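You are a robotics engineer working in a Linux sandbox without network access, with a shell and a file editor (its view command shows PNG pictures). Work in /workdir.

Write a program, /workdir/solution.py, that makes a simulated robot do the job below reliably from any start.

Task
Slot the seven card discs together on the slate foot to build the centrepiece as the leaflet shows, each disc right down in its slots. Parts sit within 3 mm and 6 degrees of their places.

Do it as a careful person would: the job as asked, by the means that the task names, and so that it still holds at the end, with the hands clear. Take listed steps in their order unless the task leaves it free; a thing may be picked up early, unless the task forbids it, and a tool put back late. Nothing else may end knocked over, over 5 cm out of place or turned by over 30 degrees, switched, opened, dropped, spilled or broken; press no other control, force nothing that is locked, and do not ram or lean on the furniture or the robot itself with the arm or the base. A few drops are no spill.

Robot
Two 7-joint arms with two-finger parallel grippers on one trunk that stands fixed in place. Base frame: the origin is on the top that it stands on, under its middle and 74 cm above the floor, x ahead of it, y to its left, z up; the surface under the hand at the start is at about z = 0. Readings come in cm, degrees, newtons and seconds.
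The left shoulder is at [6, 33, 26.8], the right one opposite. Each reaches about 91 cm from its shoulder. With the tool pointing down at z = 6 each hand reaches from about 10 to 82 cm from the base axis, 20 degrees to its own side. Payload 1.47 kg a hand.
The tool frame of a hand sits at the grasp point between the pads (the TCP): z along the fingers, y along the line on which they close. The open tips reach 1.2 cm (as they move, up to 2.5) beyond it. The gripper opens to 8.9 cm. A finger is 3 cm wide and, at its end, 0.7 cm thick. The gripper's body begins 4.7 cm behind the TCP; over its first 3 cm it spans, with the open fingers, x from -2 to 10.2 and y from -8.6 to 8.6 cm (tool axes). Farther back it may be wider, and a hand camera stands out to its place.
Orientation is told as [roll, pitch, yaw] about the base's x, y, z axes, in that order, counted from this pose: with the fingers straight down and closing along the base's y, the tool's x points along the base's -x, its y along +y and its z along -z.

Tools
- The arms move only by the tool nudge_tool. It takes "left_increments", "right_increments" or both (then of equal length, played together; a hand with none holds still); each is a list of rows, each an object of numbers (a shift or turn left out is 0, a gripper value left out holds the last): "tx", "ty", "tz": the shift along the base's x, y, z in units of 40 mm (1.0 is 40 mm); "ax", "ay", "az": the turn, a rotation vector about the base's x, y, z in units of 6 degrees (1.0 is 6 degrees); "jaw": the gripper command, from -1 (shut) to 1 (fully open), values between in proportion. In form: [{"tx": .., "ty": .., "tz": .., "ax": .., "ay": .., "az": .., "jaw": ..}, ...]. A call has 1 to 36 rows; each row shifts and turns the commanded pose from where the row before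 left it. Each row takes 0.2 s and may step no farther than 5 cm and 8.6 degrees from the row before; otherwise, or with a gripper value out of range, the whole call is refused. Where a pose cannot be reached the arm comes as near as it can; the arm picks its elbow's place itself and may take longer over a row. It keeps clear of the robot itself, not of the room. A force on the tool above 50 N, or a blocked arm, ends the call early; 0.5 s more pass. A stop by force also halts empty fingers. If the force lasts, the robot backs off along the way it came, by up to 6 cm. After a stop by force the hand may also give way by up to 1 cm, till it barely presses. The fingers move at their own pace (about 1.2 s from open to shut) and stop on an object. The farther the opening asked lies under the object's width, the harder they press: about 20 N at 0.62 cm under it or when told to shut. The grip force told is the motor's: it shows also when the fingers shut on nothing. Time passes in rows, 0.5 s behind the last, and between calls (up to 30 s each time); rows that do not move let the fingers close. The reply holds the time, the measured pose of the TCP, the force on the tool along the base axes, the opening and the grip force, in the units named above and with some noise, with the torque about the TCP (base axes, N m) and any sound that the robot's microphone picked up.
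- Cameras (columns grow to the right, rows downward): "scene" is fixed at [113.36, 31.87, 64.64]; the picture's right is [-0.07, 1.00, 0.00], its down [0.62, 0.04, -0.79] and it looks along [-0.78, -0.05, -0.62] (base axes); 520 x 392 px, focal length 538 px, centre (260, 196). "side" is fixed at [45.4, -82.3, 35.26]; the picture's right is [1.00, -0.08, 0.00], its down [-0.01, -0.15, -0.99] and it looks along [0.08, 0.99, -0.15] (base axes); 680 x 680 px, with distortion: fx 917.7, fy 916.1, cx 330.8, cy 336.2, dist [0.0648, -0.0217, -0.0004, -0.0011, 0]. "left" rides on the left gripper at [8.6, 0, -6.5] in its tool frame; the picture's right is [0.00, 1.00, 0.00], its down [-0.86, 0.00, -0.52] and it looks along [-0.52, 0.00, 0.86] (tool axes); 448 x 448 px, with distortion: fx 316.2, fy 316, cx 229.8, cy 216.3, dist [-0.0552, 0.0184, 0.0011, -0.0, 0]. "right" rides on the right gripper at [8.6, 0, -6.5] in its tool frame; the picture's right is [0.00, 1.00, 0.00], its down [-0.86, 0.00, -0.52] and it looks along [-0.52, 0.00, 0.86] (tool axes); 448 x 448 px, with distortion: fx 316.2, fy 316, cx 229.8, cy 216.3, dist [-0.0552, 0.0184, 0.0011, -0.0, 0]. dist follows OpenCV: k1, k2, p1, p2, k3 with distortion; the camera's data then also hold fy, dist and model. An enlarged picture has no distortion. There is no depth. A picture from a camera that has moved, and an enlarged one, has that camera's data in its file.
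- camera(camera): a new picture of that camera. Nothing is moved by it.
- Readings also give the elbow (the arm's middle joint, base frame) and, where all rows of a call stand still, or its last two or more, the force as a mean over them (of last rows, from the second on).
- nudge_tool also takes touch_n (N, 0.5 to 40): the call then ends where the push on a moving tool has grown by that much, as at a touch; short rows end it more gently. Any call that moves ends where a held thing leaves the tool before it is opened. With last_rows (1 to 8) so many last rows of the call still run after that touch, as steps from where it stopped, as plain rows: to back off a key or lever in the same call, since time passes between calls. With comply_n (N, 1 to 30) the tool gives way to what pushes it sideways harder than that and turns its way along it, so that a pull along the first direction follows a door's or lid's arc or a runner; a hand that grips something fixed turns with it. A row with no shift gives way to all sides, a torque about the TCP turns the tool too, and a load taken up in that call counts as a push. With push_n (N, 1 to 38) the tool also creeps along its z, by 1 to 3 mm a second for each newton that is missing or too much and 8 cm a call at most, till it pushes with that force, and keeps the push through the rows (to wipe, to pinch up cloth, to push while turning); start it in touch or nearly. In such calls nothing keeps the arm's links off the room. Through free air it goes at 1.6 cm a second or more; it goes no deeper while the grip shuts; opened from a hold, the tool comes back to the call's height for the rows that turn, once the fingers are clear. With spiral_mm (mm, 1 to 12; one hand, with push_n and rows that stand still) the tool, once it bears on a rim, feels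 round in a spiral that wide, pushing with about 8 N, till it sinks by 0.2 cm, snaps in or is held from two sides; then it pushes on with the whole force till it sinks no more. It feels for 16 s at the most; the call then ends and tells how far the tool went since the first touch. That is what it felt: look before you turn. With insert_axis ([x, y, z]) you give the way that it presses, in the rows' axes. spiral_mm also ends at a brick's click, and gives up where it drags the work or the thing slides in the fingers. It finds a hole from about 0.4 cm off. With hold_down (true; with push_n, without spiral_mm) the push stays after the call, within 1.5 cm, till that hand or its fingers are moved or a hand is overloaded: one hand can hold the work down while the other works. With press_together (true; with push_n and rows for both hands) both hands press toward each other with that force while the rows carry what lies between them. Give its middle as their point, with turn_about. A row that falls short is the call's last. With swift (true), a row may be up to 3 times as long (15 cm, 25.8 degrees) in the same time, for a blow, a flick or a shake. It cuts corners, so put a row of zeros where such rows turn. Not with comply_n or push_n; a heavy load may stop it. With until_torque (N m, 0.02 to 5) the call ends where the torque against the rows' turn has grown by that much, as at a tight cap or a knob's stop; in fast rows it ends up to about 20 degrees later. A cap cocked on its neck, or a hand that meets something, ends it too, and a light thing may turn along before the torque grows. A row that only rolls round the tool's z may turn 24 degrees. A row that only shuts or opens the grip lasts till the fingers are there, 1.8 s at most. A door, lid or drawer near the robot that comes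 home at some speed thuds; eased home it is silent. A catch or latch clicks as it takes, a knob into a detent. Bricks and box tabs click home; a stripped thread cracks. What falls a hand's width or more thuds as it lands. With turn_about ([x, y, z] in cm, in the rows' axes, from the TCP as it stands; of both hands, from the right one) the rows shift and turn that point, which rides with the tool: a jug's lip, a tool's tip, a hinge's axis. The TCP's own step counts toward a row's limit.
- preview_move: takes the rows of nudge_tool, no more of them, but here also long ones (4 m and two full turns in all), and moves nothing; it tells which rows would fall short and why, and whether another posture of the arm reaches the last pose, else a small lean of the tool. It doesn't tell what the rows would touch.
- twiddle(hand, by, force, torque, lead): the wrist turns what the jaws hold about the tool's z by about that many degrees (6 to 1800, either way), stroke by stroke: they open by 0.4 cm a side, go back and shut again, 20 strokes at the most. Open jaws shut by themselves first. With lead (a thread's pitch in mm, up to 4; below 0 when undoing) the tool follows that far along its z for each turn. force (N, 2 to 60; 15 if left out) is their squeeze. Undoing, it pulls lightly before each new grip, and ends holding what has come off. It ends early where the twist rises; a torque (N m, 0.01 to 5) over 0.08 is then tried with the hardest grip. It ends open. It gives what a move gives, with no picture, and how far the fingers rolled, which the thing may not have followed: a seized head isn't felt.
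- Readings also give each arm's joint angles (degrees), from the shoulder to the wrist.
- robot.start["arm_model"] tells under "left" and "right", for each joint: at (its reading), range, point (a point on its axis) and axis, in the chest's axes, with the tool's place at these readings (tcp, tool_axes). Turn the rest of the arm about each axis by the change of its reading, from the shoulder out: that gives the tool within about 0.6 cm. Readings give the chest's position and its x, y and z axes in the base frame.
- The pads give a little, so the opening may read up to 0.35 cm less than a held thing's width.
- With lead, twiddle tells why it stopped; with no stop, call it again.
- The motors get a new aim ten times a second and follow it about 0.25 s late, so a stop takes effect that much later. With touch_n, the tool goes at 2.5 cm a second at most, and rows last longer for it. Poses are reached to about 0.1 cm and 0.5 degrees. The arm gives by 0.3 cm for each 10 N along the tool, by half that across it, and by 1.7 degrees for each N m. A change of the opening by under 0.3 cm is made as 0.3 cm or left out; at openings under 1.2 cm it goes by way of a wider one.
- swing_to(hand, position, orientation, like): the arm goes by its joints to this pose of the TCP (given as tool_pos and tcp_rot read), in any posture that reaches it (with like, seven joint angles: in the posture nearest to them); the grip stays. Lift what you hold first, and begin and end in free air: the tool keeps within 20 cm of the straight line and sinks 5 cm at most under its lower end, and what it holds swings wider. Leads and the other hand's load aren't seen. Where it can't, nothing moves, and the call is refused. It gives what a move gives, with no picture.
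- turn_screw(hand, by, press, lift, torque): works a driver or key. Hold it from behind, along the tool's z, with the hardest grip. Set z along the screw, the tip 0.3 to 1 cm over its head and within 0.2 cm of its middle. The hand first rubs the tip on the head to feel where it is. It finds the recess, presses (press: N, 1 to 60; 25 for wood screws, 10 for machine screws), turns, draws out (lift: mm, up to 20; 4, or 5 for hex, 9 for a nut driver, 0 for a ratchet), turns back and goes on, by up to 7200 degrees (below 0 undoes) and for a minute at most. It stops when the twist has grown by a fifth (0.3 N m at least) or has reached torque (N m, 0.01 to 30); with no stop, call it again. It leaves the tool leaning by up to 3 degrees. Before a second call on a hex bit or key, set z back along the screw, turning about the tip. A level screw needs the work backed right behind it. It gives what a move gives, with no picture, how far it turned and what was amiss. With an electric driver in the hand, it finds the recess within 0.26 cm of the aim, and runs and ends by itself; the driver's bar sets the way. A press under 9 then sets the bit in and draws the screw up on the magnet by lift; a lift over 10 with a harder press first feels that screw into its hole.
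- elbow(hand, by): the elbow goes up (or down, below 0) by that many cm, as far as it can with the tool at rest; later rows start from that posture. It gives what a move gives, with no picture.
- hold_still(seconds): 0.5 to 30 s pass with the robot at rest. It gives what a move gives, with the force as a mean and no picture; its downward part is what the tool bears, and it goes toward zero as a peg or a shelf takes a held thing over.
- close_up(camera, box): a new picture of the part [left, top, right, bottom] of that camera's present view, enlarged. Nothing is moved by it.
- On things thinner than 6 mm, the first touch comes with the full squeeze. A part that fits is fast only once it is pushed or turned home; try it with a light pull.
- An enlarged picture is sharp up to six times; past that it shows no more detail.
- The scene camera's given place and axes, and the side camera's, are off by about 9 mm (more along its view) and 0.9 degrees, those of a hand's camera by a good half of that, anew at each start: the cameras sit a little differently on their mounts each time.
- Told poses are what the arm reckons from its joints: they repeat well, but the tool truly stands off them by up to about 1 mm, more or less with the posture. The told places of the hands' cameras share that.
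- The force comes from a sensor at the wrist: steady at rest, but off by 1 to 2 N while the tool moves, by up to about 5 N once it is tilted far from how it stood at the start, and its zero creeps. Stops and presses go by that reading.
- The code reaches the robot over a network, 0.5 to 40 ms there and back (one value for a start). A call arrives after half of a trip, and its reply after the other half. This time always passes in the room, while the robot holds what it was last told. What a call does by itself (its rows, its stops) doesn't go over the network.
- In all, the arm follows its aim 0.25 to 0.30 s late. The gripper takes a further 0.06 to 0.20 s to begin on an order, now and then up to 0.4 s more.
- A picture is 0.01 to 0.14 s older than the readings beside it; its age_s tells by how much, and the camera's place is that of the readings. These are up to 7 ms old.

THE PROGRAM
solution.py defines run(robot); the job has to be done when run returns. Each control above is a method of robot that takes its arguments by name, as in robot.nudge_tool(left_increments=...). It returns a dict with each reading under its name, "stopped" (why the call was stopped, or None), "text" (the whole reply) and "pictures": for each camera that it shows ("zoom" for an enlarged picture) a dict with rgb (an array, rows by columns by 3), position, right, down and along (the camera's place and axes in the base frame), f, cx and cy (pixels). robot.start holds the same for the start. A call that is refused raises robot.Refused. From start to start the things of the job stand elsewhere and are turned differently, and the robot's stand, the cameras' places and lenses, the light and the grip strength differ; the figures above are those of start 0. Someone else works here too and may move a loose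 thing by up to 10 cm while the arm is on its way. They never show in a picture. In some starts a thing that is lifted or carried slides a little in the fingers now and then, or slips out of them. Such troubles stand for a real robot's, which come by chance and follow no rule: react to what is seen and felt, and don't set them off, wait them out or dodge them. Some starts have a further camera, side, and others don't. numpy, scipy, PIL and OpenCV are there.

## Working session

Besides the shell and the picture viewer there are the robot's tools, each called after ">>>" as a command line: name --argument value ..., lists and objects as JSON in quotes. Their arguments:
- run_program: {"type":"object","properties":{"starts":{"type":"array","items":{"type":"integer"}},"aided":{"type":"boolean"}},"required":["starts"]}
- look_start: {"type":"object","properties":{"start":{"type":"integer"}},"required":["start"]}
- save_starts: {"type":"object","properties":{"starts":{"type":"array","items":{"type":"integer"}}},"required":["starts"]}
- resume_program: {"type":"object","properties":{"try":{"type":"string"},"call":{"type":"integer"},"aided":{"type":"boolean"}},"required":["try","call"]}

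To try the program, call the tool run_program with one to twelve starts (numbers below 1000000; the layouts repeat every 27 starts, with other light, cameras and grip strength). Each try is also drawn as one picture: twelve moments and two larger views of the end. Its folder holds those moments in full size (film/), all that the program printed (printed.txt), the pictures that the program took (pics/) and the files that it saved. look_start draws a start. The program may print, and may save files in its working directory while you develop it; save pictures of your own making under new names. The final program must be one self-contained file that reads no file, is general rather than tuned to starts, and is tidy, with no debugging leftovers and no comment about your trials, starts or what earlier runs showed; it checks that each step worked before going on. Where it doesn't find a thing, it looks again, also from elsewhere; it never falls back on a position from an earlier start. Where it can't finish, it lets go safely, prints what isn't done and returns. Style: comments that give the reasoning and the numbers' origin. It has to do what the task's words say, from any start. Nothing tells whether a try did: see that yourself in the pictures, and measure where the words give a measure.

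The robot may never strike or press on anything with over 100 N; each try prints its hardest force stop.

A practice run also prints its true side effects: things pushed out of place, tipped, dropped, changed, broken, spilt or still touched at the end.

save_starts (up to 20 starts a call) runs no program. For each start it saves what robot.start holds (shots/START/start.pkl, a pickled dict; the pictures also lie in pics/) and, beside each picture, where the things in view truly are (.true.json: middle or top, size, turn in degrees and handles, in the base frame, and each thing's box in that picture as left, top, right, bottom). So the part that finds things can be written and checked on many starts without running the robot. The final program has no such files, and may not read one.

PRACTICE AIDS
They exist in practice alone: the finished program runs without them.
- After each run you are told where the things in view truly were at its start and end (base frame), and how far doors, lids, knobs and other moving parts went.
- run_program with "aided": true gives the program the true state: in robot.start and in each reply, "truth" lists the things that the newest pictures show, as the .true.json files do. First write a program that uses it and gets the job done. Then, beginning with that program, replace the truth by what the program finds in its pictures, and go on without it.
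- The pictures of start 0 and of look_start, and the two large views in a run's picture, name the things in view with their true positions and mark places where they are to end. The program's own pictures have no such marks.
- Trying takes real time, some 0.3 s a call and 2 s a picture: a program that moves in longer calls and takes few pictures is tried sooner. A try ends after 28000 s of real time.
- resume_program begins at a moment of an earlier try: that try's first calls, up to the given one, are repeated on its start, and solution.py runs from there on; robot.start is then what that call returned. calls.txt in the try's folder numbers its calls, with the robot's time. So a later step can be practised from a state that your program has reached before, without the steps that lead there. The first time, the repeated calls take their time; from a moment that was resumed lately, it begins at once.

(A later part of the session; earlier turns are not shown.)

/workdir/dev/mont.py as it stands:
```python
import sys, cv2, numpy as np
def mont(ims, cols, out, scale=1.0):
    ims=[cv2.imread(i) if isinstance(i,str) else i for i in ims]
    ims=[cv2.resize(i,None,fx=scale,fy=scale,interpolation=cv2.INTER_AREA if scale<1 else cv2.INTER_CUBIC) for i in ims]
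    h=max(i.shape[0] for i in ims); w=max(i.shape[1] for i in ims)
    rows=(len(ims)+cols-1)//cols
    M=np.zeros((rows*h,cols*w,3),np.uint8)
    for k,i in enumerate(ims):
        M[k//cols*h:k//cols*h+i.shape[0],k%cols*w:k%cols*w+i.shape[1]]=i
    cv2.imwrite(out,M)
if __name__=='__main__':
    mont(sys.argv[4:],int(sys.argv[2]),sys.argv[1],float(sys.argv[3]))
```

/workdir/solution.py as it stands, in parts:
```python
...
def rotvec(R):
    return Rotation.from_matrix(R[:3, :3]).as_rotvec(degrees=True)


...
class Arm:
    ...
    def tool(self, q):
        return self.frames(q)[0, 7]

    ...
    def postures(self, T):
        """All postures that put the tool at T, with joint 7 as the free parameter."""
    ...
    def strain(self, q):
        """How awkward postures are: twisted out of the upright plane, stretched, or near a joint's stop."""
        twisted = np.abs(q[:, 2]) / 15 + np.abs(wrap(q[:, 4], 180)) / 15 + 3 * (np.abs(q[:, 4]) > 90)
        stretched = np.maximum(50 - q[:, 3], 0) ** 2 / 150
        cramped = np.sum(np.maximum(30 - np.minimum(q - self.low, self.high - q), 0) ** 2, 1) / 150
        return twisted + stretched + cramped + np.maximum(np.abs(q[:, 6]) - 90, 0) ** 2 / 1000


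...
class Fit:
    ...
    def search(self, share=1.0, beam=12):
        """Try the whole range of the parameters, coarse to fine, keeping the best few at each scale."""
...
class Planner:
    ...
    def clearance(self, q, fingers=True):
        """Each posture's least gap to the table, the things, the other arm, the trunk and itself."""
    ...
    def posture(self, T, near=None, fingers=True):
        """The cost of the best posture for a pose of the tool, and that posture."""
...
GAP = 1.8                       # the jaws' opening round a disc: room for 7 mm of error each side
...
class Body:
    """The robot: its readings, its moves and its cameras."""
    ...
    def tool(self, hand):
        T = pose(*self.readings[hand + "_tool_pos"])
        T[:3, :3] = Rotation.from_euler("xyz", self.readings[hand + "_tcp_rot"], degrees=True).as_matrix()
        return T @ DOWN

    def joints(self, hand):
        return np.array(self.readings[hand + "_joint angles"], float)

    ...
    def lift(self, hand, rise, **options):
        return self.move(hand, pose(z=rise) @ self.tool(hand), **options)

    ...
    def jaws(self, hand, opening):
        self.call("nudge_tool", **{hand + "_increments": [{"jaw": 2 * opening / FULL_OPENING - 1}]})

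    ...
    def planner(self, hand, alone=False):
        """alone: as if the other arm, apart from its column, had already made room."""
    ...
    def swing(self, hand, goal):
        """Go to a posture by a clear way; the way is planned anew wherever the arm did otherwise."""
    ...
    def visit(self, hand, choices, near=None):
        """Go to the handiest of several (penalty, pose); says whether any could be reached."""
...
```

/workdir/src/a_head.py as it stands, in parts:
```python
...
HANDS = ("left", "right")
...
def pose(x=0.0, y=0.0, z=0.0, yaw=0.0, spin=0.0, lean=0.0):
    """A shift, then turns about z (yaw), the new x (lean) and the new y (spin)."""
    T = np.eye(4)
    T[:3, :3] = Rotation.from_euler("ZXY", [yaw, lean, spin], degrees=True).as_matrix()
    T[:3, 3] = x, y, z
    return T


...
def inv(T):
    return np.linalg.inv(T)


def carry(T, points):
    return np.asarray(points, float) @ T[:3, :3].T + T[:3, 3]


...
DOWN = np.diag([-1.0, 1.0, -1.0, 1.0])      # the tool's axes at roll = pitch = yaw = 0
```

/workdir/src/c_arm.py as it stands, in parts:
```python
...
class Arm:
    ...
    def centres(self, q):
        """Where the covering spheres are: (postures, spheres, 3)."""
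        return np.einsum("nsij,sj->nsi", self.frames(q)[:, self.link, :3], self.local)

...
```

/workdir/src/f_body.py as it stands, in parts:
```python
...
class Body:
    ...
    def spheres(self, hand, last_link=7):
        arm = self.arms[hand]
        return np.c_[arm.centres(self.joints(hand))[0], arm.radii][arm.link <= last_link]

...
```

View /workdir/view/m.png

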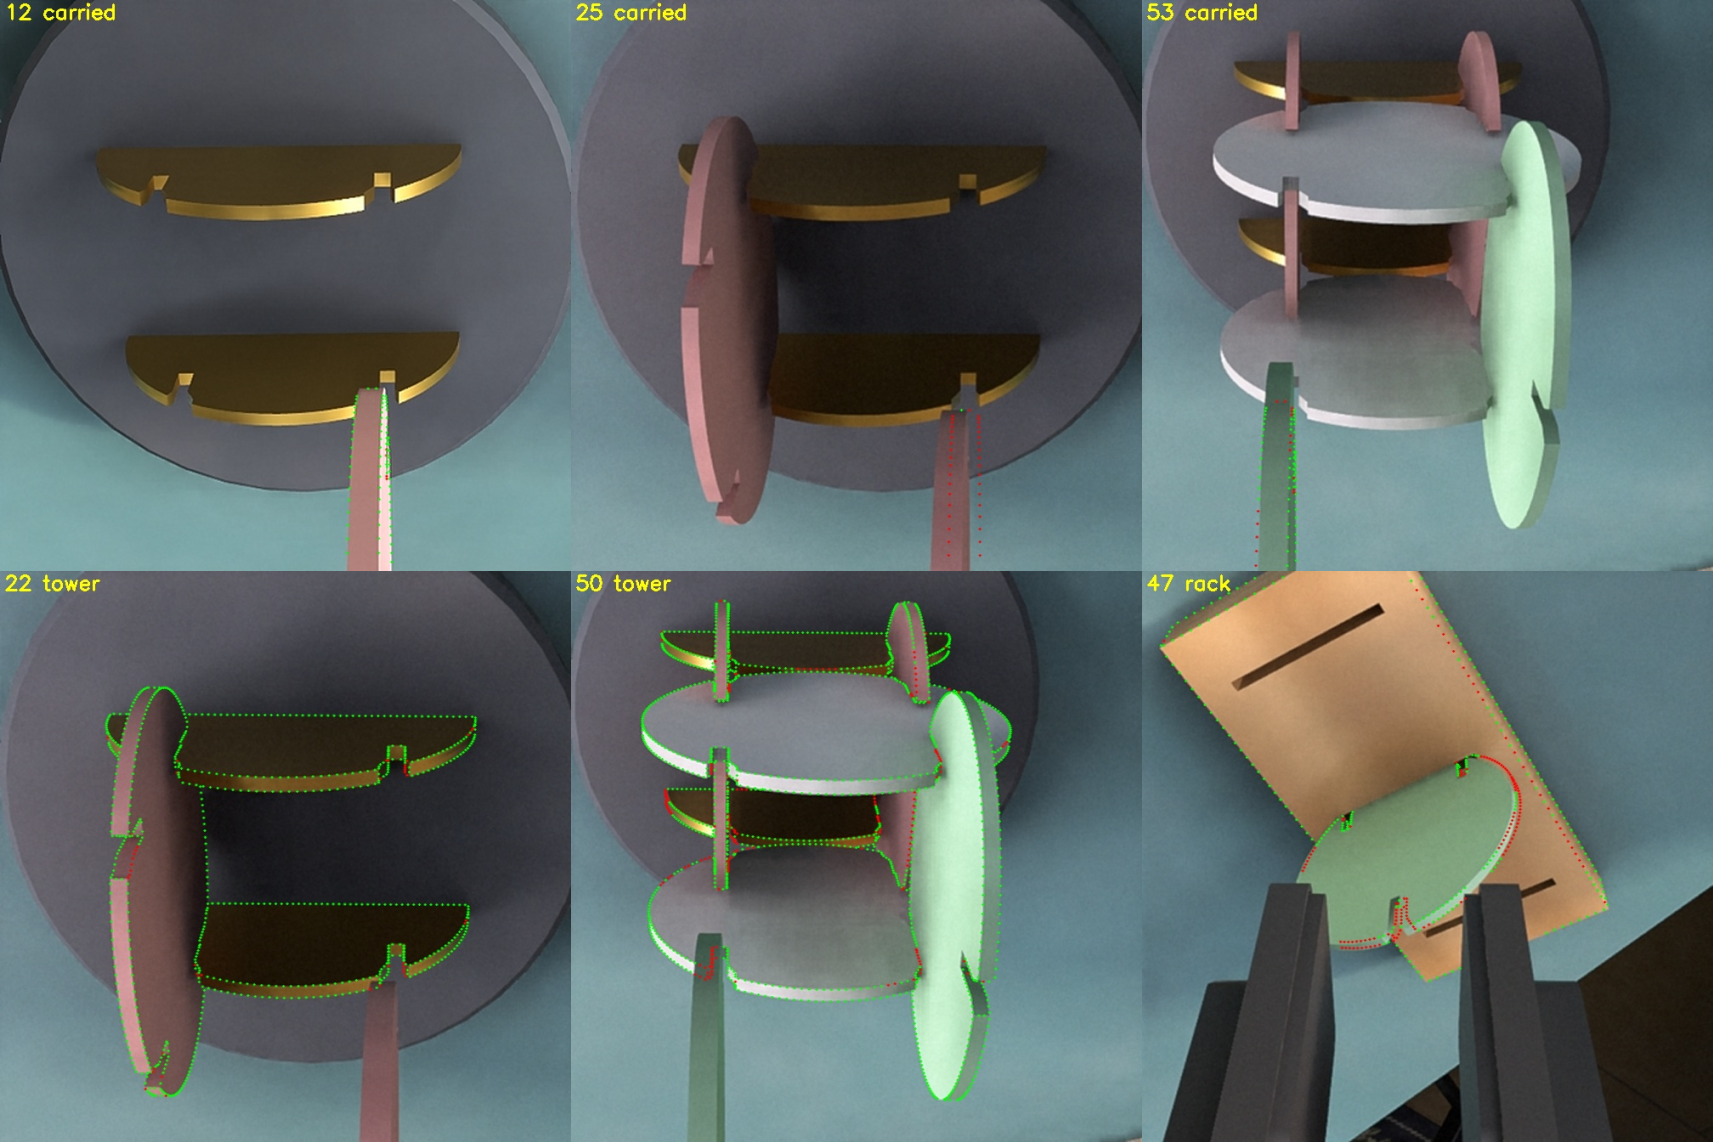

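```bash
cd /workdir && cat > dev/replay.py <<'E'
"""load(run) -> start, log with pictures put back; Fake(run) replays them in order."""
import pickle,cv2,glob,os
def load(run):
    d=glob.glob(f'/workdir/runs/{run}*')[0]
    st,L=pickle.load(open(d+'/log.pkl','rb'))
    def fill(r,n):
        for c,p in r.get('pictures',{}).items(): p['rgb']=cv2.imread(f'{d}/pics/{n:03d}_{c}.png')[:,:,::-1]
    fill(st,0); n=0
    for name,k,r in L:
        if isinstance(r,str): continue
        n+=1; fill(r,n)
    return st,L
class Fake:
    class Refused(Exception): pass
    def __init__(s,run): s.start,s.L=load(run); s.i=0
    def __getattr__(s,name):
        def call(**k):
            if s.i>=len(s.L): raise SystemExit('end of log')
            n,kk,r=s.L[s.i]; s.i+=1
            if n!=name: raise SystemExit(f'diverged at {s.i}: {name} vs {n}')
            if isinstance(r,str): raise s.Refused(r)
            return r
        return call
E
head -20 runs/007_start3/calls.txt | cut -c1-100; tail -4 runs/007_start3/calls.txt | cut -c1-100; ls runs/007_start3/pics | grep png | tr '\n' ' '; python3 -c "
import pickle;print(pickle.load(open('/workdir/view/E.pkl','rb')))"; sed -n '/===== green/,$p' runs/007_start3/printed.txt | grep -E "rack|held|disc" | sed 's/np.float64//g'
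```

```text
1 1.3 s nudge_tool
2 3.1 s nudge_tool
3 4.2 s nudge_tool
4 6.0 s nudge_tool
5 11.7 s swing_to
6 12.7 s hold_still
7 12.7 s close_up
8 14.8 s swing_to
9 15.8 s hold_still
10 15.8 s close_up
11 17.6 s swing_to
12 18.7 s hold_still
13 18.7 s close_up
14 20.5 s swing_to
15 21.6 s hold_still
16 21.6 s close_up
17 23.6 s swing_to
18 24.6 s hold_still
19 24.7 s close_up
20 27.4 s swing_to
213 279.5 s swing_to
214 280.6 s swing_to
215 281.6 s swing_to
216 282.6 s swing_to
000_left.png 000_right.png 000_scene.png 000_side.png 009_zoom.png 012_zoom.png 016_zoom.png 019_zoom.png 023_zoom.png 026_zoom.png 030_zoom.png 035_zoom.png 052_zoom.png 069_zoom.png 072_zoom.png 076_zoom.png 079_zoom.png 083_zoom.png 086_zoom.png 090_zoom.png 095_zoom.png 108_zoom.png 120_zoom.png 124_zoom.png 144_zoom.png 159_zoom.png 163_zoom.png 174_zoom.png 186_zoom.png 190_zoom.png 200_zoom.png 210_zoom.png 215_zoom.png 231_zoom.png [-0.01086844  0.02792539  0.20389553  0.74607797  0.1794509  -0.31754378
  0.14600473  0.02183262  0.54340109 -0.70100041]
choose 10.556977035068673 right rack for 4 [180, 0]
[40] rack [27.428 10.702  0.028] [64.78  0.    0.  ] support [(0.65)] 379
[41] rack both [27.383 10.717 -0.025] [64.84  0.    0.  ] support [(0.64), (0.82)] 729
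[42] disc [34.793  7.103  4.181] [64.87 -2.03 -0.  ] support [(0.87), (0.83)] 415
   in rack [-0.121  0.006  0.006 -0.002 -2.034  0.037]
held 0.24 [ 0.04  -0.008 -0.099] [ 0.103  0.234 -0.026]
choose 17.051281697278274 left rack for 3 [180, 0]
[47] rack [64.021 29.699 -0.   ] [26.52  0.    0.  ] support [(0.6)] 382
[48] rack both [64.057 29.673  0.048] [26.44  0.    0.  ] support [(0.49), (0.9)] 722
[49] disc [63.916 29.606  4.194] [26.35 -2.26  0.02] support [(0.93), (1.0)] 348
   in rack [-0.156  0.003 -0.054  0.018 -2.261 -0.083]
held 0.24 [-0.014  0.049 -0.009] [-0.134 -0.139  0.353]
choose 17.31318114414568 right rack for 4 [180, 10]
    held = self.pick(hand, *choice)
```

```bash
cd /workdir && python3 - <<'E'
s=open('dev/replay.py').read()
s=s.replace('''    def fill(r,n):
        for c,p in r.get('pictures',{}).items(): p['rgb']=cv2.imread(f'{d}/pics/{n:03d}_{c}.png')[:,:,::-1]
    fill(st,0); n=0
    for name,k,r in L:
        if isinstance(r,str): continue
        n+=1; fill(r,n)
''','''    for c,p in st['pictures'].items(): p['rgb']=cv2.imread(f'{d}/pics/000_{c}.png')[:,:,::-1]
    files=iter(sorted((f for f in glob.glob(d+'/pics/*.png') if '/000_' not in f),key=lambda f:int(os.path.basename(f).split('_')[0])))
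    for name,k,r in L:
        if isinstance(r,str): continue
        for c,p in r.get('pictures',{}).items():
            p['file']=next(files); assert p['file'].endswith(c+'.png'); p['rgb']=cv2.imread(p['file'])[:,:,::-1]
''')
open('dev/replay.py','w').write(s)
E
cat > dev/slips.py <<'E'
import sys; sys.path.insert(0,'/workdir/dev')
exec(open('/workdir/src/a_head.py').read()); import pickle,glob
np.set_printoptions(precision=2,suppress=True,linewidth=170)
for run in sys.argv[1:]:
    st,L=pickle.load(open(glob.glob(f'/workdir/runs/{run}*')[0]+'/log.pkl','rb')); R=dict(st)
    for i,(n,k,r) in enumerate(L):
        if isinstance(r,str): continue
        R.update(r)
        if n in('close_up','camera') and 'truth' in r:
            for h in HANDS:
                if R[h+'_gripper_width']<0.5:
                    T=pose(*R[h+'_tool_pos']); T[:3,:3]=Rotation.from_euler('xyz',R[h+'_tcp_rot'],degrees=True).as_matrix(); T=T@DOWN
                    tr=r['truth']['things'] if isinstance(r['truth'],dict) else r['truth']
                    for t in tr:
                        if t['name']=='slotted disc' and 'centre' in t and np.linalg.norm(carry(inv(T),t['centre'])-[0,0,2.7])<3:
                            print(run,i,R['time'],h,carry(inv(T),t['centre'])-[0,0,2.7],'tilt',t.get('tilt'),t.get('foot_top_z'),'tool',R[h+'_tcp_rot'])
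E
python3 dev/slips.py 007
```

```text
007 42 54.3 right [-0.08  0.01  0.01] tilt 0 [12.1, 19.1] tool [0.0, -0.4, -59.8]
007 89 115.5 left [ 0.02 -0.02 -0.12] tilt 1 [12.2, 19.2] tool [0.1, -0.2, 120.3]
007 120 154.4 right [-0.   -0.04 -0.08] tilt 0 [15.8, 22.8] tool [0.3, 0.4, -150.0]
007 147 191.9 left [-0.07  0.01  0.05] tilt 0 [15.7, 22.7] tool [-0.2, 0.1, -150.0]
007 170 222.6 right [-0.09  0.03  0.06] tilt 0 [19.4, 26.4] tool [-0.1, -0.2, -60.4]
007 198 259.8 left [0.   0.04 1.22] tilt 0 [18.2, 25.2] tool [0.0, -0.1, 120.1]
```

```bash
cd /workdir && python3 - <<'E'
import pickle,numpy as np
st,L=pickle.load(open('/workdir/runs/007_start3/log.pkl','rb'))
for i in list(range(36,52))+list(range(121,128))+list(range(199,205)):
    n,k,r=L[i]
    if isinstance(r,str) or 'left_tool_pos' not in r: print(i,n); continue
    h='left' if i>190 else 'right'
    rows=k.get(h+'_increments',[])
    print(i,n[:5],r['time'],np.round([sum(x.get(a,0) for x in rows)*4 for a in ('tx','ty','tz')],2),r[h+'_tool_pos'],r[h+'_tcp_rot'],r[h+'_ft_force'],r[h+'_gripper_width'],r[h+'_grip_force'],[l for l in r['text'].split('\n') if not l.startswith(('left','right','chest','time','stopped'))])
E
```

```text
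36 nudge 47.3 [0 0 0] [29.78, 9.37, 6.92] [-0.1, 1.5, -115.2] [-0.4, 0.1, 0.2] 0.24 21.0 []
37 hold_ 48.4 [0 0 0] [29.79, 9.37, 6.92] [0.0, 1.5, -115.2] [-0.1, 0.1, 0.1] 0.24 20.5 []
38 nudge 49.7 [0. 0. 2.] [29.76, 9.38, 8.93] [-0.1, 1.6, -115.2] [-0.5, 0.0, 0.1] 0.24 20.5 []
39 nudge 51.1 [0. 0. 8.] [29.78, 9.36, 16.94] [-0.1, 1.5, -115.2] [-0.5, -0.1, -0.1] 0.24 20.4 []
40 swing 53.3 [0 0 0] [47.43, 21.38, 18.34] [0.2, -0.4, -59.8] [-0.6, -0.5, 0.3] 0.24 20.4 []
41 hold_ 54.3 [0 0 0] [47.44, 21.38, 18.31] [0.0, -0.4, -59.8] [-0.2, 0.3, 0.1] 0.24 20.5 []
42 close_up
43 nudge 56.0 [-0.04  0.01 -7.37] [47.35, 21.37, 10.91] [-0.1, -0.5, -59.3] [-0.1, -0.2, -0.1] 0.24 20.4 []
44 nudge 57.1 [0.05 0.04 0.03] [47.45, 21.44, 10.91] [-0.1, -0.5, -59.3] [-0.2, -0.1, 0.0] 0.24 20.8 []
45 nudge 58.3 [-0.05 -0.03  0.03] [47.45, 21.44, 11.0] [-0.1, -0.5, -59.3] [-0.3, -0.1, 0.0] 0.24 20.5 []
46 nudge 59.5 [-0.05 -0.03 -0.06] [47.33, 21.36, 10.93] [-0.1, -0.5, -59.3] [-0.1, -0.2, 0.2] 0.24 20.6 []
47 nudge 60.6 [0.07 0.05 0.01] [47.45, 21.43, 10.92] [-0.1, -0.5, -59.3] [-0.3, 0.0, 0.0] 0.24 19.9 []
48 nudge 62.3 [-0.05 -0.04 -2.92] [47.4, 21.38, 7.99] [0.2, -0.1, -59.8] [-0.2, 0.0, 0.4] 0.24 20.3 []
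49 hold_ 63.4 [0 0 0] [47.4, 21.36, 7.99] [0.2, -0.1, -59.8] [-0.4, -0.1, 0.2] 0.24 20.2 []
50 nudge 64.3 [0 0 0] [47.4, 21.36, 7.99] [0.2, -0.1, -59.8] [-0.3, -0.1, 0.0] 1.8 0.0 []
51 nudge 65.9 [ 0.  0. 10.] [47.3, 21.38, 18.01] [0.0, -0.1, -59.8] [-0.3, 0.1, -0.4] 1.8 0.0 []
121 nudge 156.2 [-0.05  0.03 -7.37] [44.73, 22.05, 14.54] [0.1, 0.0, -150.1] [-0.3, -0.5, -0.6] 0.24 20.6 []
122 nudge 157.3 [0.04 0.05 0.01] [44.75, 22.16, 14.51] [0.1, 0.0, -150.0] [-0.3, -0.5, 0.1] 0.24 20.7 []
123 nudge 158.5 [ 0.02 -0.06  0.04] [44.74, 22.05, 14.57] [0.1, 0.0, -150.0] [-0.3, -0.4, 0.1] 0.24 21.0 []
124 nudge 159.6 [ 0.03  0.05 -0.02] [44.84, 22.16, 14.55] [0.1, 0.0, -150.0] [-0.4, -0.5, 0.0] 0.24 20.1 []
125 nudge 160.8 [-0.07 -0.06  0.  ] [44.73, 22.07, 14.55] [0.1, 0.0, -150.0] [-0.2, -0.4, 0.0] 0.24 20.5 []
126 nudge 162.5 [ 0.02  0.03 -2.94] [44.77, 22.14, 11.81] [0.0, 0.2, -150.0] [-0.4, -0.7, 3.1] 0.24 20.5 []
127 hold_ 163.6 [0 0 0] [44.77, 22.14, 11.81] [0.0, 0.1, -150.0] [-0.2, -0.6, 3.0] 0.24 20.2 []
199 nudge 261.5 [ 0.06 -0.09 -7.41] [47.43, 21.4, 18.26] [0.2, 0.5, 119.6] [-0.4, 0.1, 0.6] 0.24 21.1 []
200 nudge 262.7 [-0.05  0.06 -0.05] [47.44, 21.43, 18.2] [0.2, 0.5, 119.6] [-0.4, 0.3, 0.3] 0.24 21.2 []
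201 nudge 263.8 [-0.06  0.03  0.01] [47.32, 21.53, 18.16] [0.2, 0.5, 119.6] [-0.4, 0.4, 0.0] 0.24 20.5 []
202 nudge 265.0 [ 0.06 -0.07  0.05] [47.38, 21.41, 18.13] [0.2, 0.5, 119.6] [-0.5, 0.4, 0.4] 0.24 21.1 []
203 nudge 266.1 [0.   0.05 0.08] [47.39, 21.43, 18.27] [0.2, 0.5, 119.6] [-0.7, 0.4, 0.1] 0.24 20.8 []
204 nudge 267.4 [ 0.01  0.   -3.  ] [47.45, 21.44, 17.48] [0.2, 0.4, 119.6] [-0.6, 0.4, 0.1] 0.24 20.8 []
```

```bash
cd /workdir && cat > dev/x1.py <<'E'

def _run(robot):
    b=Body(robot,[])
    h='right'
    for hand in HANDS:
        b.lift(hand,10); b.jaws(hand,GAP)
    def prev(h,Ts):
        rows=[];here=b.tool(h)
        for T in Ts:
            rows.append(dict(zip(("tx","ty","tz","ax","ay","az"),np.r_[(T[:3,3]-here[:3,3])/4,rotvec(T@inv(here))/6].tolist()))); here=T
        return robot.preview_move(**{h+'_increments':rows})
    P=b.planner('left'); b.swing('left',P.posture(pose(6,33,45,20)@pose(x=30,yaw=180)@DOWN)[1])
    b.visit(h,[(0,pose(30,5,30,90)@DOWN)])
    first=True
    for name,c,z in (('left column',(6,33),7),('left column',(6,33),17),('mast',(0,0),7),('own',(6,-33),7),('own',(6,-33),17)):
        bearing={'left column':-60,'mast':0,'own':60}[name]
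        for rel in (0,90,180):
            yaw=bearing+rel
            Ts=[pose(*c,30,bearing)@pose(x=26,yaw=rel)@DOWN]+[pose(*c,z,bearing)@pose(x=r,yaw=rel)@DOWN for r in range(26,7,-1)]
            r=prev(h,Ts)
            print('##',name,z,'rel',rel); print(r['text'][:900]); 
            if first: print({k:v for k,v in r.items() if k!='text'}); first=False
E
cat src/*.py dev/tail.py dev/x1.py > solution.py
```

```text
(no output)
```

>>> run_program --starts '[3]' --aided true

```text
start 3: the program ran to its end; ended at 17 s after 23 calls; force stops 0; side effects: none; picture: runs/008_start3/film.png
truly, at the start (base frame, cm): slate foot middle [45.7, 20.3, 2.8], turned 30.0 degrees; slotted disc middle [29.8, 9.4, 4.2], turned 65.0 degrees; slotted disc middle [61.6, 34.2, 4.2], turned 27.0 degrees; slotted disc middle [24.8, 11.7, 4.2], turned 65.0 degrees; slotted disc middle [66.5, 24.4, 4.2], turned 27.0 degrees; slotted disc middle [34.8, 7.0, 4.2], turned 65.0 degrees; slotted disc middle [64.0, 29.3, 4.2], turned 27.0 degrees; slotted disc middle [19.9, 14.0, 4.2], turned 65.0 degrees; leaflet middle [34.6, 47.2, 13.3], turned 46.0 degrees; disc rack middle [27.4, 10.6, 0.8], turned 65.0 degrees; disc rack middle [64.1, 29.4, 0.8], turned 27.0 degrees
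truly, at the end (base frame, cm): slate foot middle [45.7, 20.3, 2.8], turned 30.0 degrees; slotted disc middle [29.8, 9.4, 4.2], turned 65.0 degrees; slotted disc middle [61.6, 34.2, 4.2], turned 27.0 degrees; slotted disc middle [24.8, 11.7, 4.2], turned 65.0 degrees; slotted disc middle [66.5, 24.4, 4.2], turned 27.0 degrees; slotted disc middle [34.8, 7.0, 4.2], turned 65.0 degrees; slotted disc middle [64.0, 29.3, 4.2], turned 27.0 degrees; slotted disc middle [19.9, 14.0, 4.2], turned 65.0 degrees; disc rack middle [27.4, 10.6, 0.8], turned 65.0 degrees; leaflet middle [34.6, 47.2, 13.3], turned 46.0 degrees
, 7, 8, 9, 10, 11, 12, 13, 14, 15, 16, 17, 18, 19, 20 (row 3: the arm would meet the other arm; short by 1.0 cm and 0.0 degrees; no clear posture reaches the last pose from here)
## left column 17 rel 0
right hand would fall short: row 4, 5, 6, 7, 8, 9, 10, 11, 12, 13, 14, 15, 16, 17, 18, 19, 20 (row 4: the arm would meet the other arm; short by 0.6 cm and 0.0 degrees; no clear posture reaches the last pose from here)
## left column 17 rel 90
right hand would fall short: row 7, 8, 9, 10, 11, 12, 13, 14, 15, 16, 17, 18, 19, 20 (row 7: the arm would meet the other arm; short by 1.0 cm and 0.0 degrees; no clear posture reaches the last pose from here)
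## left column 17 rel 180
right hand would fall short: row 6, 8, 9, 10, 11, 12, 13, 14, 15, 16, 17, 18, 19, 20 (row 6: the arm would meet the other arm; short by 0.6 cm and 0.0 degrees; no clear posture reaches the last pose from here)
## mast 7 rel 0
right hand would fall short: row 17, 18, 19, 20 (row 17: the arm would meet the robot's body; short by 0.4 cm and 0.0 degrees; no clear posture reaches the last pose from here; it does with the tool turned by [-30.0, 0.0, 0.0] degrees about the base axes)
## mast 7 rel 90
every row is in reach
## mast 7 rel 180
every row is in reach
## own 7 rel 0
right hand would fall short: row 11, 12, 13, 14, 15, 16, 17, 18, 19, 20 (row 11: the arm would meet the robot's body; short by 0.4 cm and 0.0 degrees; no clear posture reaches the last pose from here)
## own 7 rel 90
right hand would fall short: row 13, 16, 17, 18, 19, 20 (row 13: the arm would meet the robot's body; short by 1.0 cm and 0.0 degrees; no clear posture reaches the last pose from here)
## own 7 rel 180
right hand would fall short: row 12, 16, 17, 18, 19, 20 (row 12: the arm would meet the robot's body; short by 1.0 cm and 0.0 degrees; no clear posture reaches the last pose from here)
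## own 17 rel 0
right hand would fall short: row 6, 10, 11, 12, 13, 14, 15, 16, 17, 18, 19, 20 (row 6: the arm would meet the robot's body; short by 1.0 cm and 0.0 degrees; no clear posture reaches the last pose from here)
## own 17 rel 90
right hand would fall short: row 11, 16, 17, 18, 19, 20 (row 11: the arm would meet the robot's body; short by 0.4 cm and 0.0 degrees; no clear posture reaches the last pose from here)
## own 17 rel 180
right hand would fall short: row 10, 16, 17, 18, 19, 20 (row 10: the arm would meet the robot's body; short by 1.0 cm and 0.0 degrees; no clear posture reaches the last pose from here)
calls 23
```

```bash
cd /workdir && head -9 runs/008_start3/printed.txt | cut -c1-420
```

```text
   swing off 7 [ 56.  26.  22.  67. 103. -24. -64.] [-3.  0.  5.  1. -4. -1.  2.]
## left column 7 rel 0
right hand would fall short: row 3, 4, 5, 6, 7, 8, 9, 10, 11, 12, 13, 14, 15, 16, 17, 18, 19, 20 (row 3: the arm would meet the other arm; short by 0.9 cm and 0.0 degrees; no clear posture reaches the last pose from here)
{'stopped': None, 'right hand would fall short': 'row 3, 4, 5, 6, 7, 8, 9, 10, 11, 12, 13, 14, 15, 16, 17, 18, 19, 20 (row 3: the arm would meet the other arm; short by 0.9 cm and 0.0 degrees; no clear posture reaches the last pose from here)', 'truth': [{'name': 'slate foot', 'centre': [45.7, 20.3, 2.8], 'size': [12.0, 12.0, 5.5], 'yaw': 30.0, 'tilt': 0, 'foot_top_z': [0.0, 5.5]}, {'name': 'slotted disc', 'centre': 
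## left column 7 rel 90
right hand would fall short: row 3, 4, 5, 6, 7, 8, 9, 10, 11, 12, 13, 14, 15, 16, 17, 18, 19, 20 (row 3: the arm would meet the other arm; short by 1.0 cm and 0.0 degrees; no clear posture reaches the last pose from here)
## left column 7 rel 180
right hand would fall short: row 3, 4, 5, 6, 7, 8, 9, 10, 11, 12, 13, 14, 15, 16, 17, 18, 19, 20 (row 3: the arm would meet the other arm; short by 1.0 cm and 0.0 degrees; no clear posture reaches the last pose from here)
## left column 17 rel 0
```

```bash
cd /workdir && cat > dev/x1.py <<'E'
import re
def _run(robot):
    b=Body(robot,[])
    h='right'
    for hand in HANDS:
        b.lift(hand,10); b.jaws(hand,GAP)
    def prev(h,Ts):
        rows=[];here=b.tool(h)
        for T in Ts:
            rows.append(dict(zip(("tx","ty","tz","ax","ay","az"),np.r_[(T[:3,3]-here[:3,3])/4,rotvec(T@inv(here))/6].tolist()))); here=T
        return robot.preview_move(**{h+'_increments':rows})
    for park in (20,-10):
      P=b.planner('left'); b.swing('left',P.posture(pose(6,33,45,park)@pose(x=40,yaw=180)@DOWN)[1])
      print('park',park,b.joints('left'))
      for rel in (0,60,90,-90,-60):
        q=b.planner(h,True).posture(pose(22,-3,22,-66+rel)@DOWN)[1]; b.swing(h,q)
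        for z in (7,17,27):
          for bearing in (-66,):
            Ts=[pose(6,33,z,bearing)@pose(x=r,yaw=rel)@DOWN for r in range(36,7,-1)]
            t=prev(h,Ts)['text']; m=re.search(r'row (\d+): ([^;]*)',t)
            r=37-int(m[1]) if m else None
            T=Ts[int(m[1])-1]; P=b.planner(h); qq=P.arm.postures(T); qq=qq[np.argmin(P.arm.strain(qq))]
            print('rel',rel,'z',z,'r',r,m[2],'my gap',P.clearance(qq[None]).round(1),qq.round())
E
cat src/*.py dev/tail.py dev/x1.py > solution.py
```

```text
(no output)
```

>>> run_program --starts '[3]' --aided true

```text
start 3: the program ran to its end; ended at 38 s after 49 calls; force stops 0; side effects: none; picture: runs/009_start3/film.png
truly, at the start (base frame, cm): slate foot middle [45.7, 20.3, 2.8], turned 30.0 degrees; slotted disc middle [29.8, 9.4, 4.2], turned 65.0 degrees; slotted disc middle [61.6, 34.2, 4.2], turned 27.0 degrees; slotted disc middle [24.8, 11.7, 4.2], turned 65.0 degrees; slotted disc middle [66.5, 24.4, 4.2], turned 27.0 degrees; slotted disc middle [34.8, 7.0, 4.2], turned 65.0 degrees; slotted disc middle [64.0, 29.3, 4.2], turned 27.0 degrees; slotted disc middle [19.9, 14.0, 4.2], turned 65.0 degrees; leaflet middle [34.6, 47.2, 13.3], turned 46.0 degrees; disc rack middle [27.4, 10.6, 0.8], turned 65.0 degrees; disc rack middle [64.1, 29.4, 0.8], turned 27.0 degrees
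truly, at the end (base frame, cm): slate foot middle [45.7, 20.3, 2.8], turned 30.0 degrees; slotted disc middle [29.8, 9.4, 4.2], turned 65.0 degrees; slotted disc middle [61.6, 34.2, 4.2], turned 27.0 degrees; slotted disc middle [24.8, 11.7, 4.2], turned 65.0 degrees; slotted disc middle [66.5, 24.4, 4.2], turned 27.0 degrees; slotted disc middle [34.8, 7.0, 4.2], turned 65.0 degrees; slotted disc middle [64.0, 29.3, 4.2], turned 27.0 degrees; slotted disc middle [19.9, 14.0, 4.2], turned 65.0 degrees; disc rack middle [27.4, 10.6, 0.8], turned 65.0 degrees; leaflet middle [34.6, 47.2, 13.3], turned 46.0 degrees
 90 z 7 r 17 the arm would meet the other arm my gap [0.8] [  83.   20.   -1.  119.    0.   41. -122.]
rel 90 z 17 r 18 the arm would meet the other arm my gap [1.1] [  82.    9.   -1.  115.    0.   55. -122.]
rel 90 z 27 r 19 the arm would meet the other arm my gap [2.5] [  80.    3.    1.  106.   -0.   71. -123.]
rel -90 z 7 r 18 the arm would meet the other arm my gap [0.8] [ 82.  19.  -0. 121.   0.  40.  58.]
rel -90 z 17 r 18 the arm would meet the other arm my gap [1.1] [ 82.   9.  -1. 115.   0.  55.  58.]
rel -90 z 27 r 19 the arm would meet the other arm my gap [2.5] [ 80.   3.   1. 106.  -0.  71.  57.]
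rel -60 z 7 r 17 the arm would meet the other arm my gap [0.8] [ 83.  20.  -1. 119.   0.  41.  28.]
rel -60 z 17 r 18 the arm would meet the other arm my gap [1.3] [ 82.   9.  -1. 115.   0.  55.  28.]
rel -60 z 27 r 19 the arm would meet the other arm my gap [2.7] [ 80.   3.   1. 106.  -0.  71.  27.]
park -10 [  8.7 -10.3   1.2  91.1   0.1  99.4  -0.1]
rel 0 z 7 r 16 the arm would meet the robot's body my gap [-0.9] [ 82.  22.   1. 117.  -0.  42. -31.]
rel 0 z 17 r 21 the arm would meet the other arm my gap [-0.1] [ 81.   5.  -2. 121.   0.  54. -34.]
rel 0 z 27 r 20 the arm would meet the other arm my gap [-0.1] [ 71.   1.   9. 108.  -0.  70. -34.]
rel 60 z 7 r 14 the arm would meet the other arm my gap [0.] [ 84.  24.   0. 113.  -0.  43. -90.]
rel 60 z 17 r 17 the arm would meet the other arm my gap [1.6] [ 83.  11.  -1. 113.   0.  56. -92.]
rel 60 z 27 r 17 the arm would meet the other arm my gap [1.3] [ 84.   6.  -2. 102.   0.  71. -92.]
rel 90 z 7 r 14 the arm would meet the other arm my gap [0.] [  84.   24.    0.  113.   -0.   43. -120.]
rel 90 z 17 r 16 the arm would meet the other arm my gap [0.6] [  82.   12.    1.  111.   -0.   56. -121.]
rel 90 z 27 r 15 the arm would meet the other arm my gap [0.9] [  82.   10.    1.   98.   -0.   72. -120.]
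rel -90 z 7 r 14 the arm would meet the other arm my gap [0.] [ 84.  24.   0. 113.  -0.  43.  60.]
rel -90 z 17 r 15 the arm would meet the other arm my gap [-0.4] [ 83.  14.   1. 109.  -0.  57.  60.]
rel -90 z 27 r 15 the arm would meet the other arm my gap [0.9] [82. 10.  1. 98. -0. 72. 60.]
rel -60 z 7 r 15 the arm would meet the other arm my gap [0.8] [ 83.  23.   0. 115.  -0.  42.  30.]
rel -60 z 17 r 15 the arm would meet the other arm my gap [-0.4] [ 83.  14.   1. 109.  -0.  57.  30.]
rel -60 z 27 r 16 the arm would meet the other arm my gap [1.7] [ 81.   8.   2. 100.  -0.  72.  29.]
calls 49
```

```bash
cd /workdir && cat runs/009_start3/printed.txt | cut -c1-200 | head -16
```

```text
   swing off 5 [-20.  -9.   0.  75.   0. 114.  -0.] [-5. -0.  4. -0.  1.  0. -1.]
park 20 [-19.6 -10.3  -0.3  91.   -0.1  99.5   0.1]
rel 0 z 7 r 17 the arm would meet the other arm my gap [0.1] [ 83.  20.  -1. 119.   0.  41. -32.]
rel 0 z 17 r 24 the arm would meet the other arm my gap [1.1] [ 77.   0.   0. 126.  -0.  53. -36.]
rel 0 z 27 r 23 the arm would meet the other arm my gap [0.2] [ 73.  -3.   5. 114.   0.  70. -36.]
rel 60 z 7 r 17 the arm would meet the other arm my gap [0.8] [ 83.  20.  -1. 119.   0.  41. -92.]
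rel 60 z 17 r 18 the arm would meet the other arm my gap [1.4] [ 82.   9.  -1. 115.   0.  55. -92.]
rel 60 z 27 r 18 the arm would meet the other arm my gap [2.] [ 83.   5.  -1. 105.   0.  71. -92.]
rel 90 z 7 r 17 the arm would meet the other arm my gap [0.8] [  83.   20.   -1.  119.    0.   41. -122.]
rel 90 z 17 r 18 the arm would meet the other arm my gap [1.1] [  82.    9.   -1.  115.    0.   55. -122.]
rel 90 z 27 r 19 the arm would meet the other arm my gap [2.5] [  80.    3.    1.  106.   -0.   71. -123.]
rel -90 z 7 r 18 the arm would meet the other arm my gap [0.8] [ 82.  19.  -0. 121.   0.  40.  58.]
rel -90 z 17 r 18 the arm would meet the other arm my gap [1.1] [ 82.   9.  -1. 115.   0.  55.  58.]
rel -90 z 27 r 19 the arm would meet the other arm my gap [2.5] [ 80.   3.   1. 106.  -0.  71.  57.]
rel -60 z 7 r 17 the arm would meet the other arm my gap [0.8] [ 83.  20.  -1. 119.   0.  41.  28.]
rel -60 z 17 r 18 the arm would meet the other arm my gap [1.3] [ 82.   9.  -1. 115.   0.  55.  28.]
```

```bash
cd /workdir && cat > dev/t8.py <<'E'
import glob
for f in sorted(glob.glob('src/*.py'))+['dev/common.py','dev/replay.py']: exec(open(f).read())
F=Fake('007'); b=Body(F,[])
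for n,k,r in F.L[:210]:
    if not isinstance(r,str): b.readings.update(r)
q=np.array(F.L[210][1]['like']); P=b.planner('right'); a=P.arm
print(P.clearance(np.linspace(b.joints('right'),q,8)))
C=a.centres(q)[0]; sp=P.spheres
d=cdist(C,sp[:,:3])-sp[:,3]-a.radii[:,None]
for i in np.argsort(d.min(1))[:4]: print(i,a.link[i],C[i],sp[d[i].argmin()],d[i].min())
print(b.spheres('left')[:12])
E
python3 dev/t8.py; grep -h "swing_to" -A0 runs/007_start3/calls.txt | tail -3
```

```text
[5.996 7.001 7.466 7.806 5.596 3.493 1.637 0.275]
26 7 [ 5.705 20.9   24.475] [ 2.999 27.809 26.8    5.2  ] 0.2752291990141176
27 7 [ 9.054 19.327 27.375] [ 2.999 27.809 26.8    5.2  ] 3.737010786733891
24 7 [15.335 18.586 25.875] [ 2.999 27.809 26.8    5.2  ] 6.430172216297355
25 7 [14.485 16.776 30.875] [ 2.999 27.809 26.8    5.2  ] 6.739205125738366
[[ 5.99  33.01   2.8    5.   ]
 [ 5.99  33.01   7.133  5.   ]
 [ 5.99  33.01  11.467  5.   ]
 [ 5.99  33.01  15.8    5.   ]
 [ 5.99  33.01  20.8    5.2  ]
 [ 5.99  33.01  26.8    5.2  ]
 [ 2.999 27.809 26.8    5.2  ]
 [ 0.775 29.087 33.313  5.2  ]
 [-0.134 31.917 38.895  4.8  ]
 [-0.047 36.481 44.478  4.8  ]
 [-1.318 37.212 48.2    5.   ]
 [ 0.92  35.936 55.985  5.   ]]
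214 280.6 s swing_to
215 281.6 s swing_to
216 282.6 s swing_to
```

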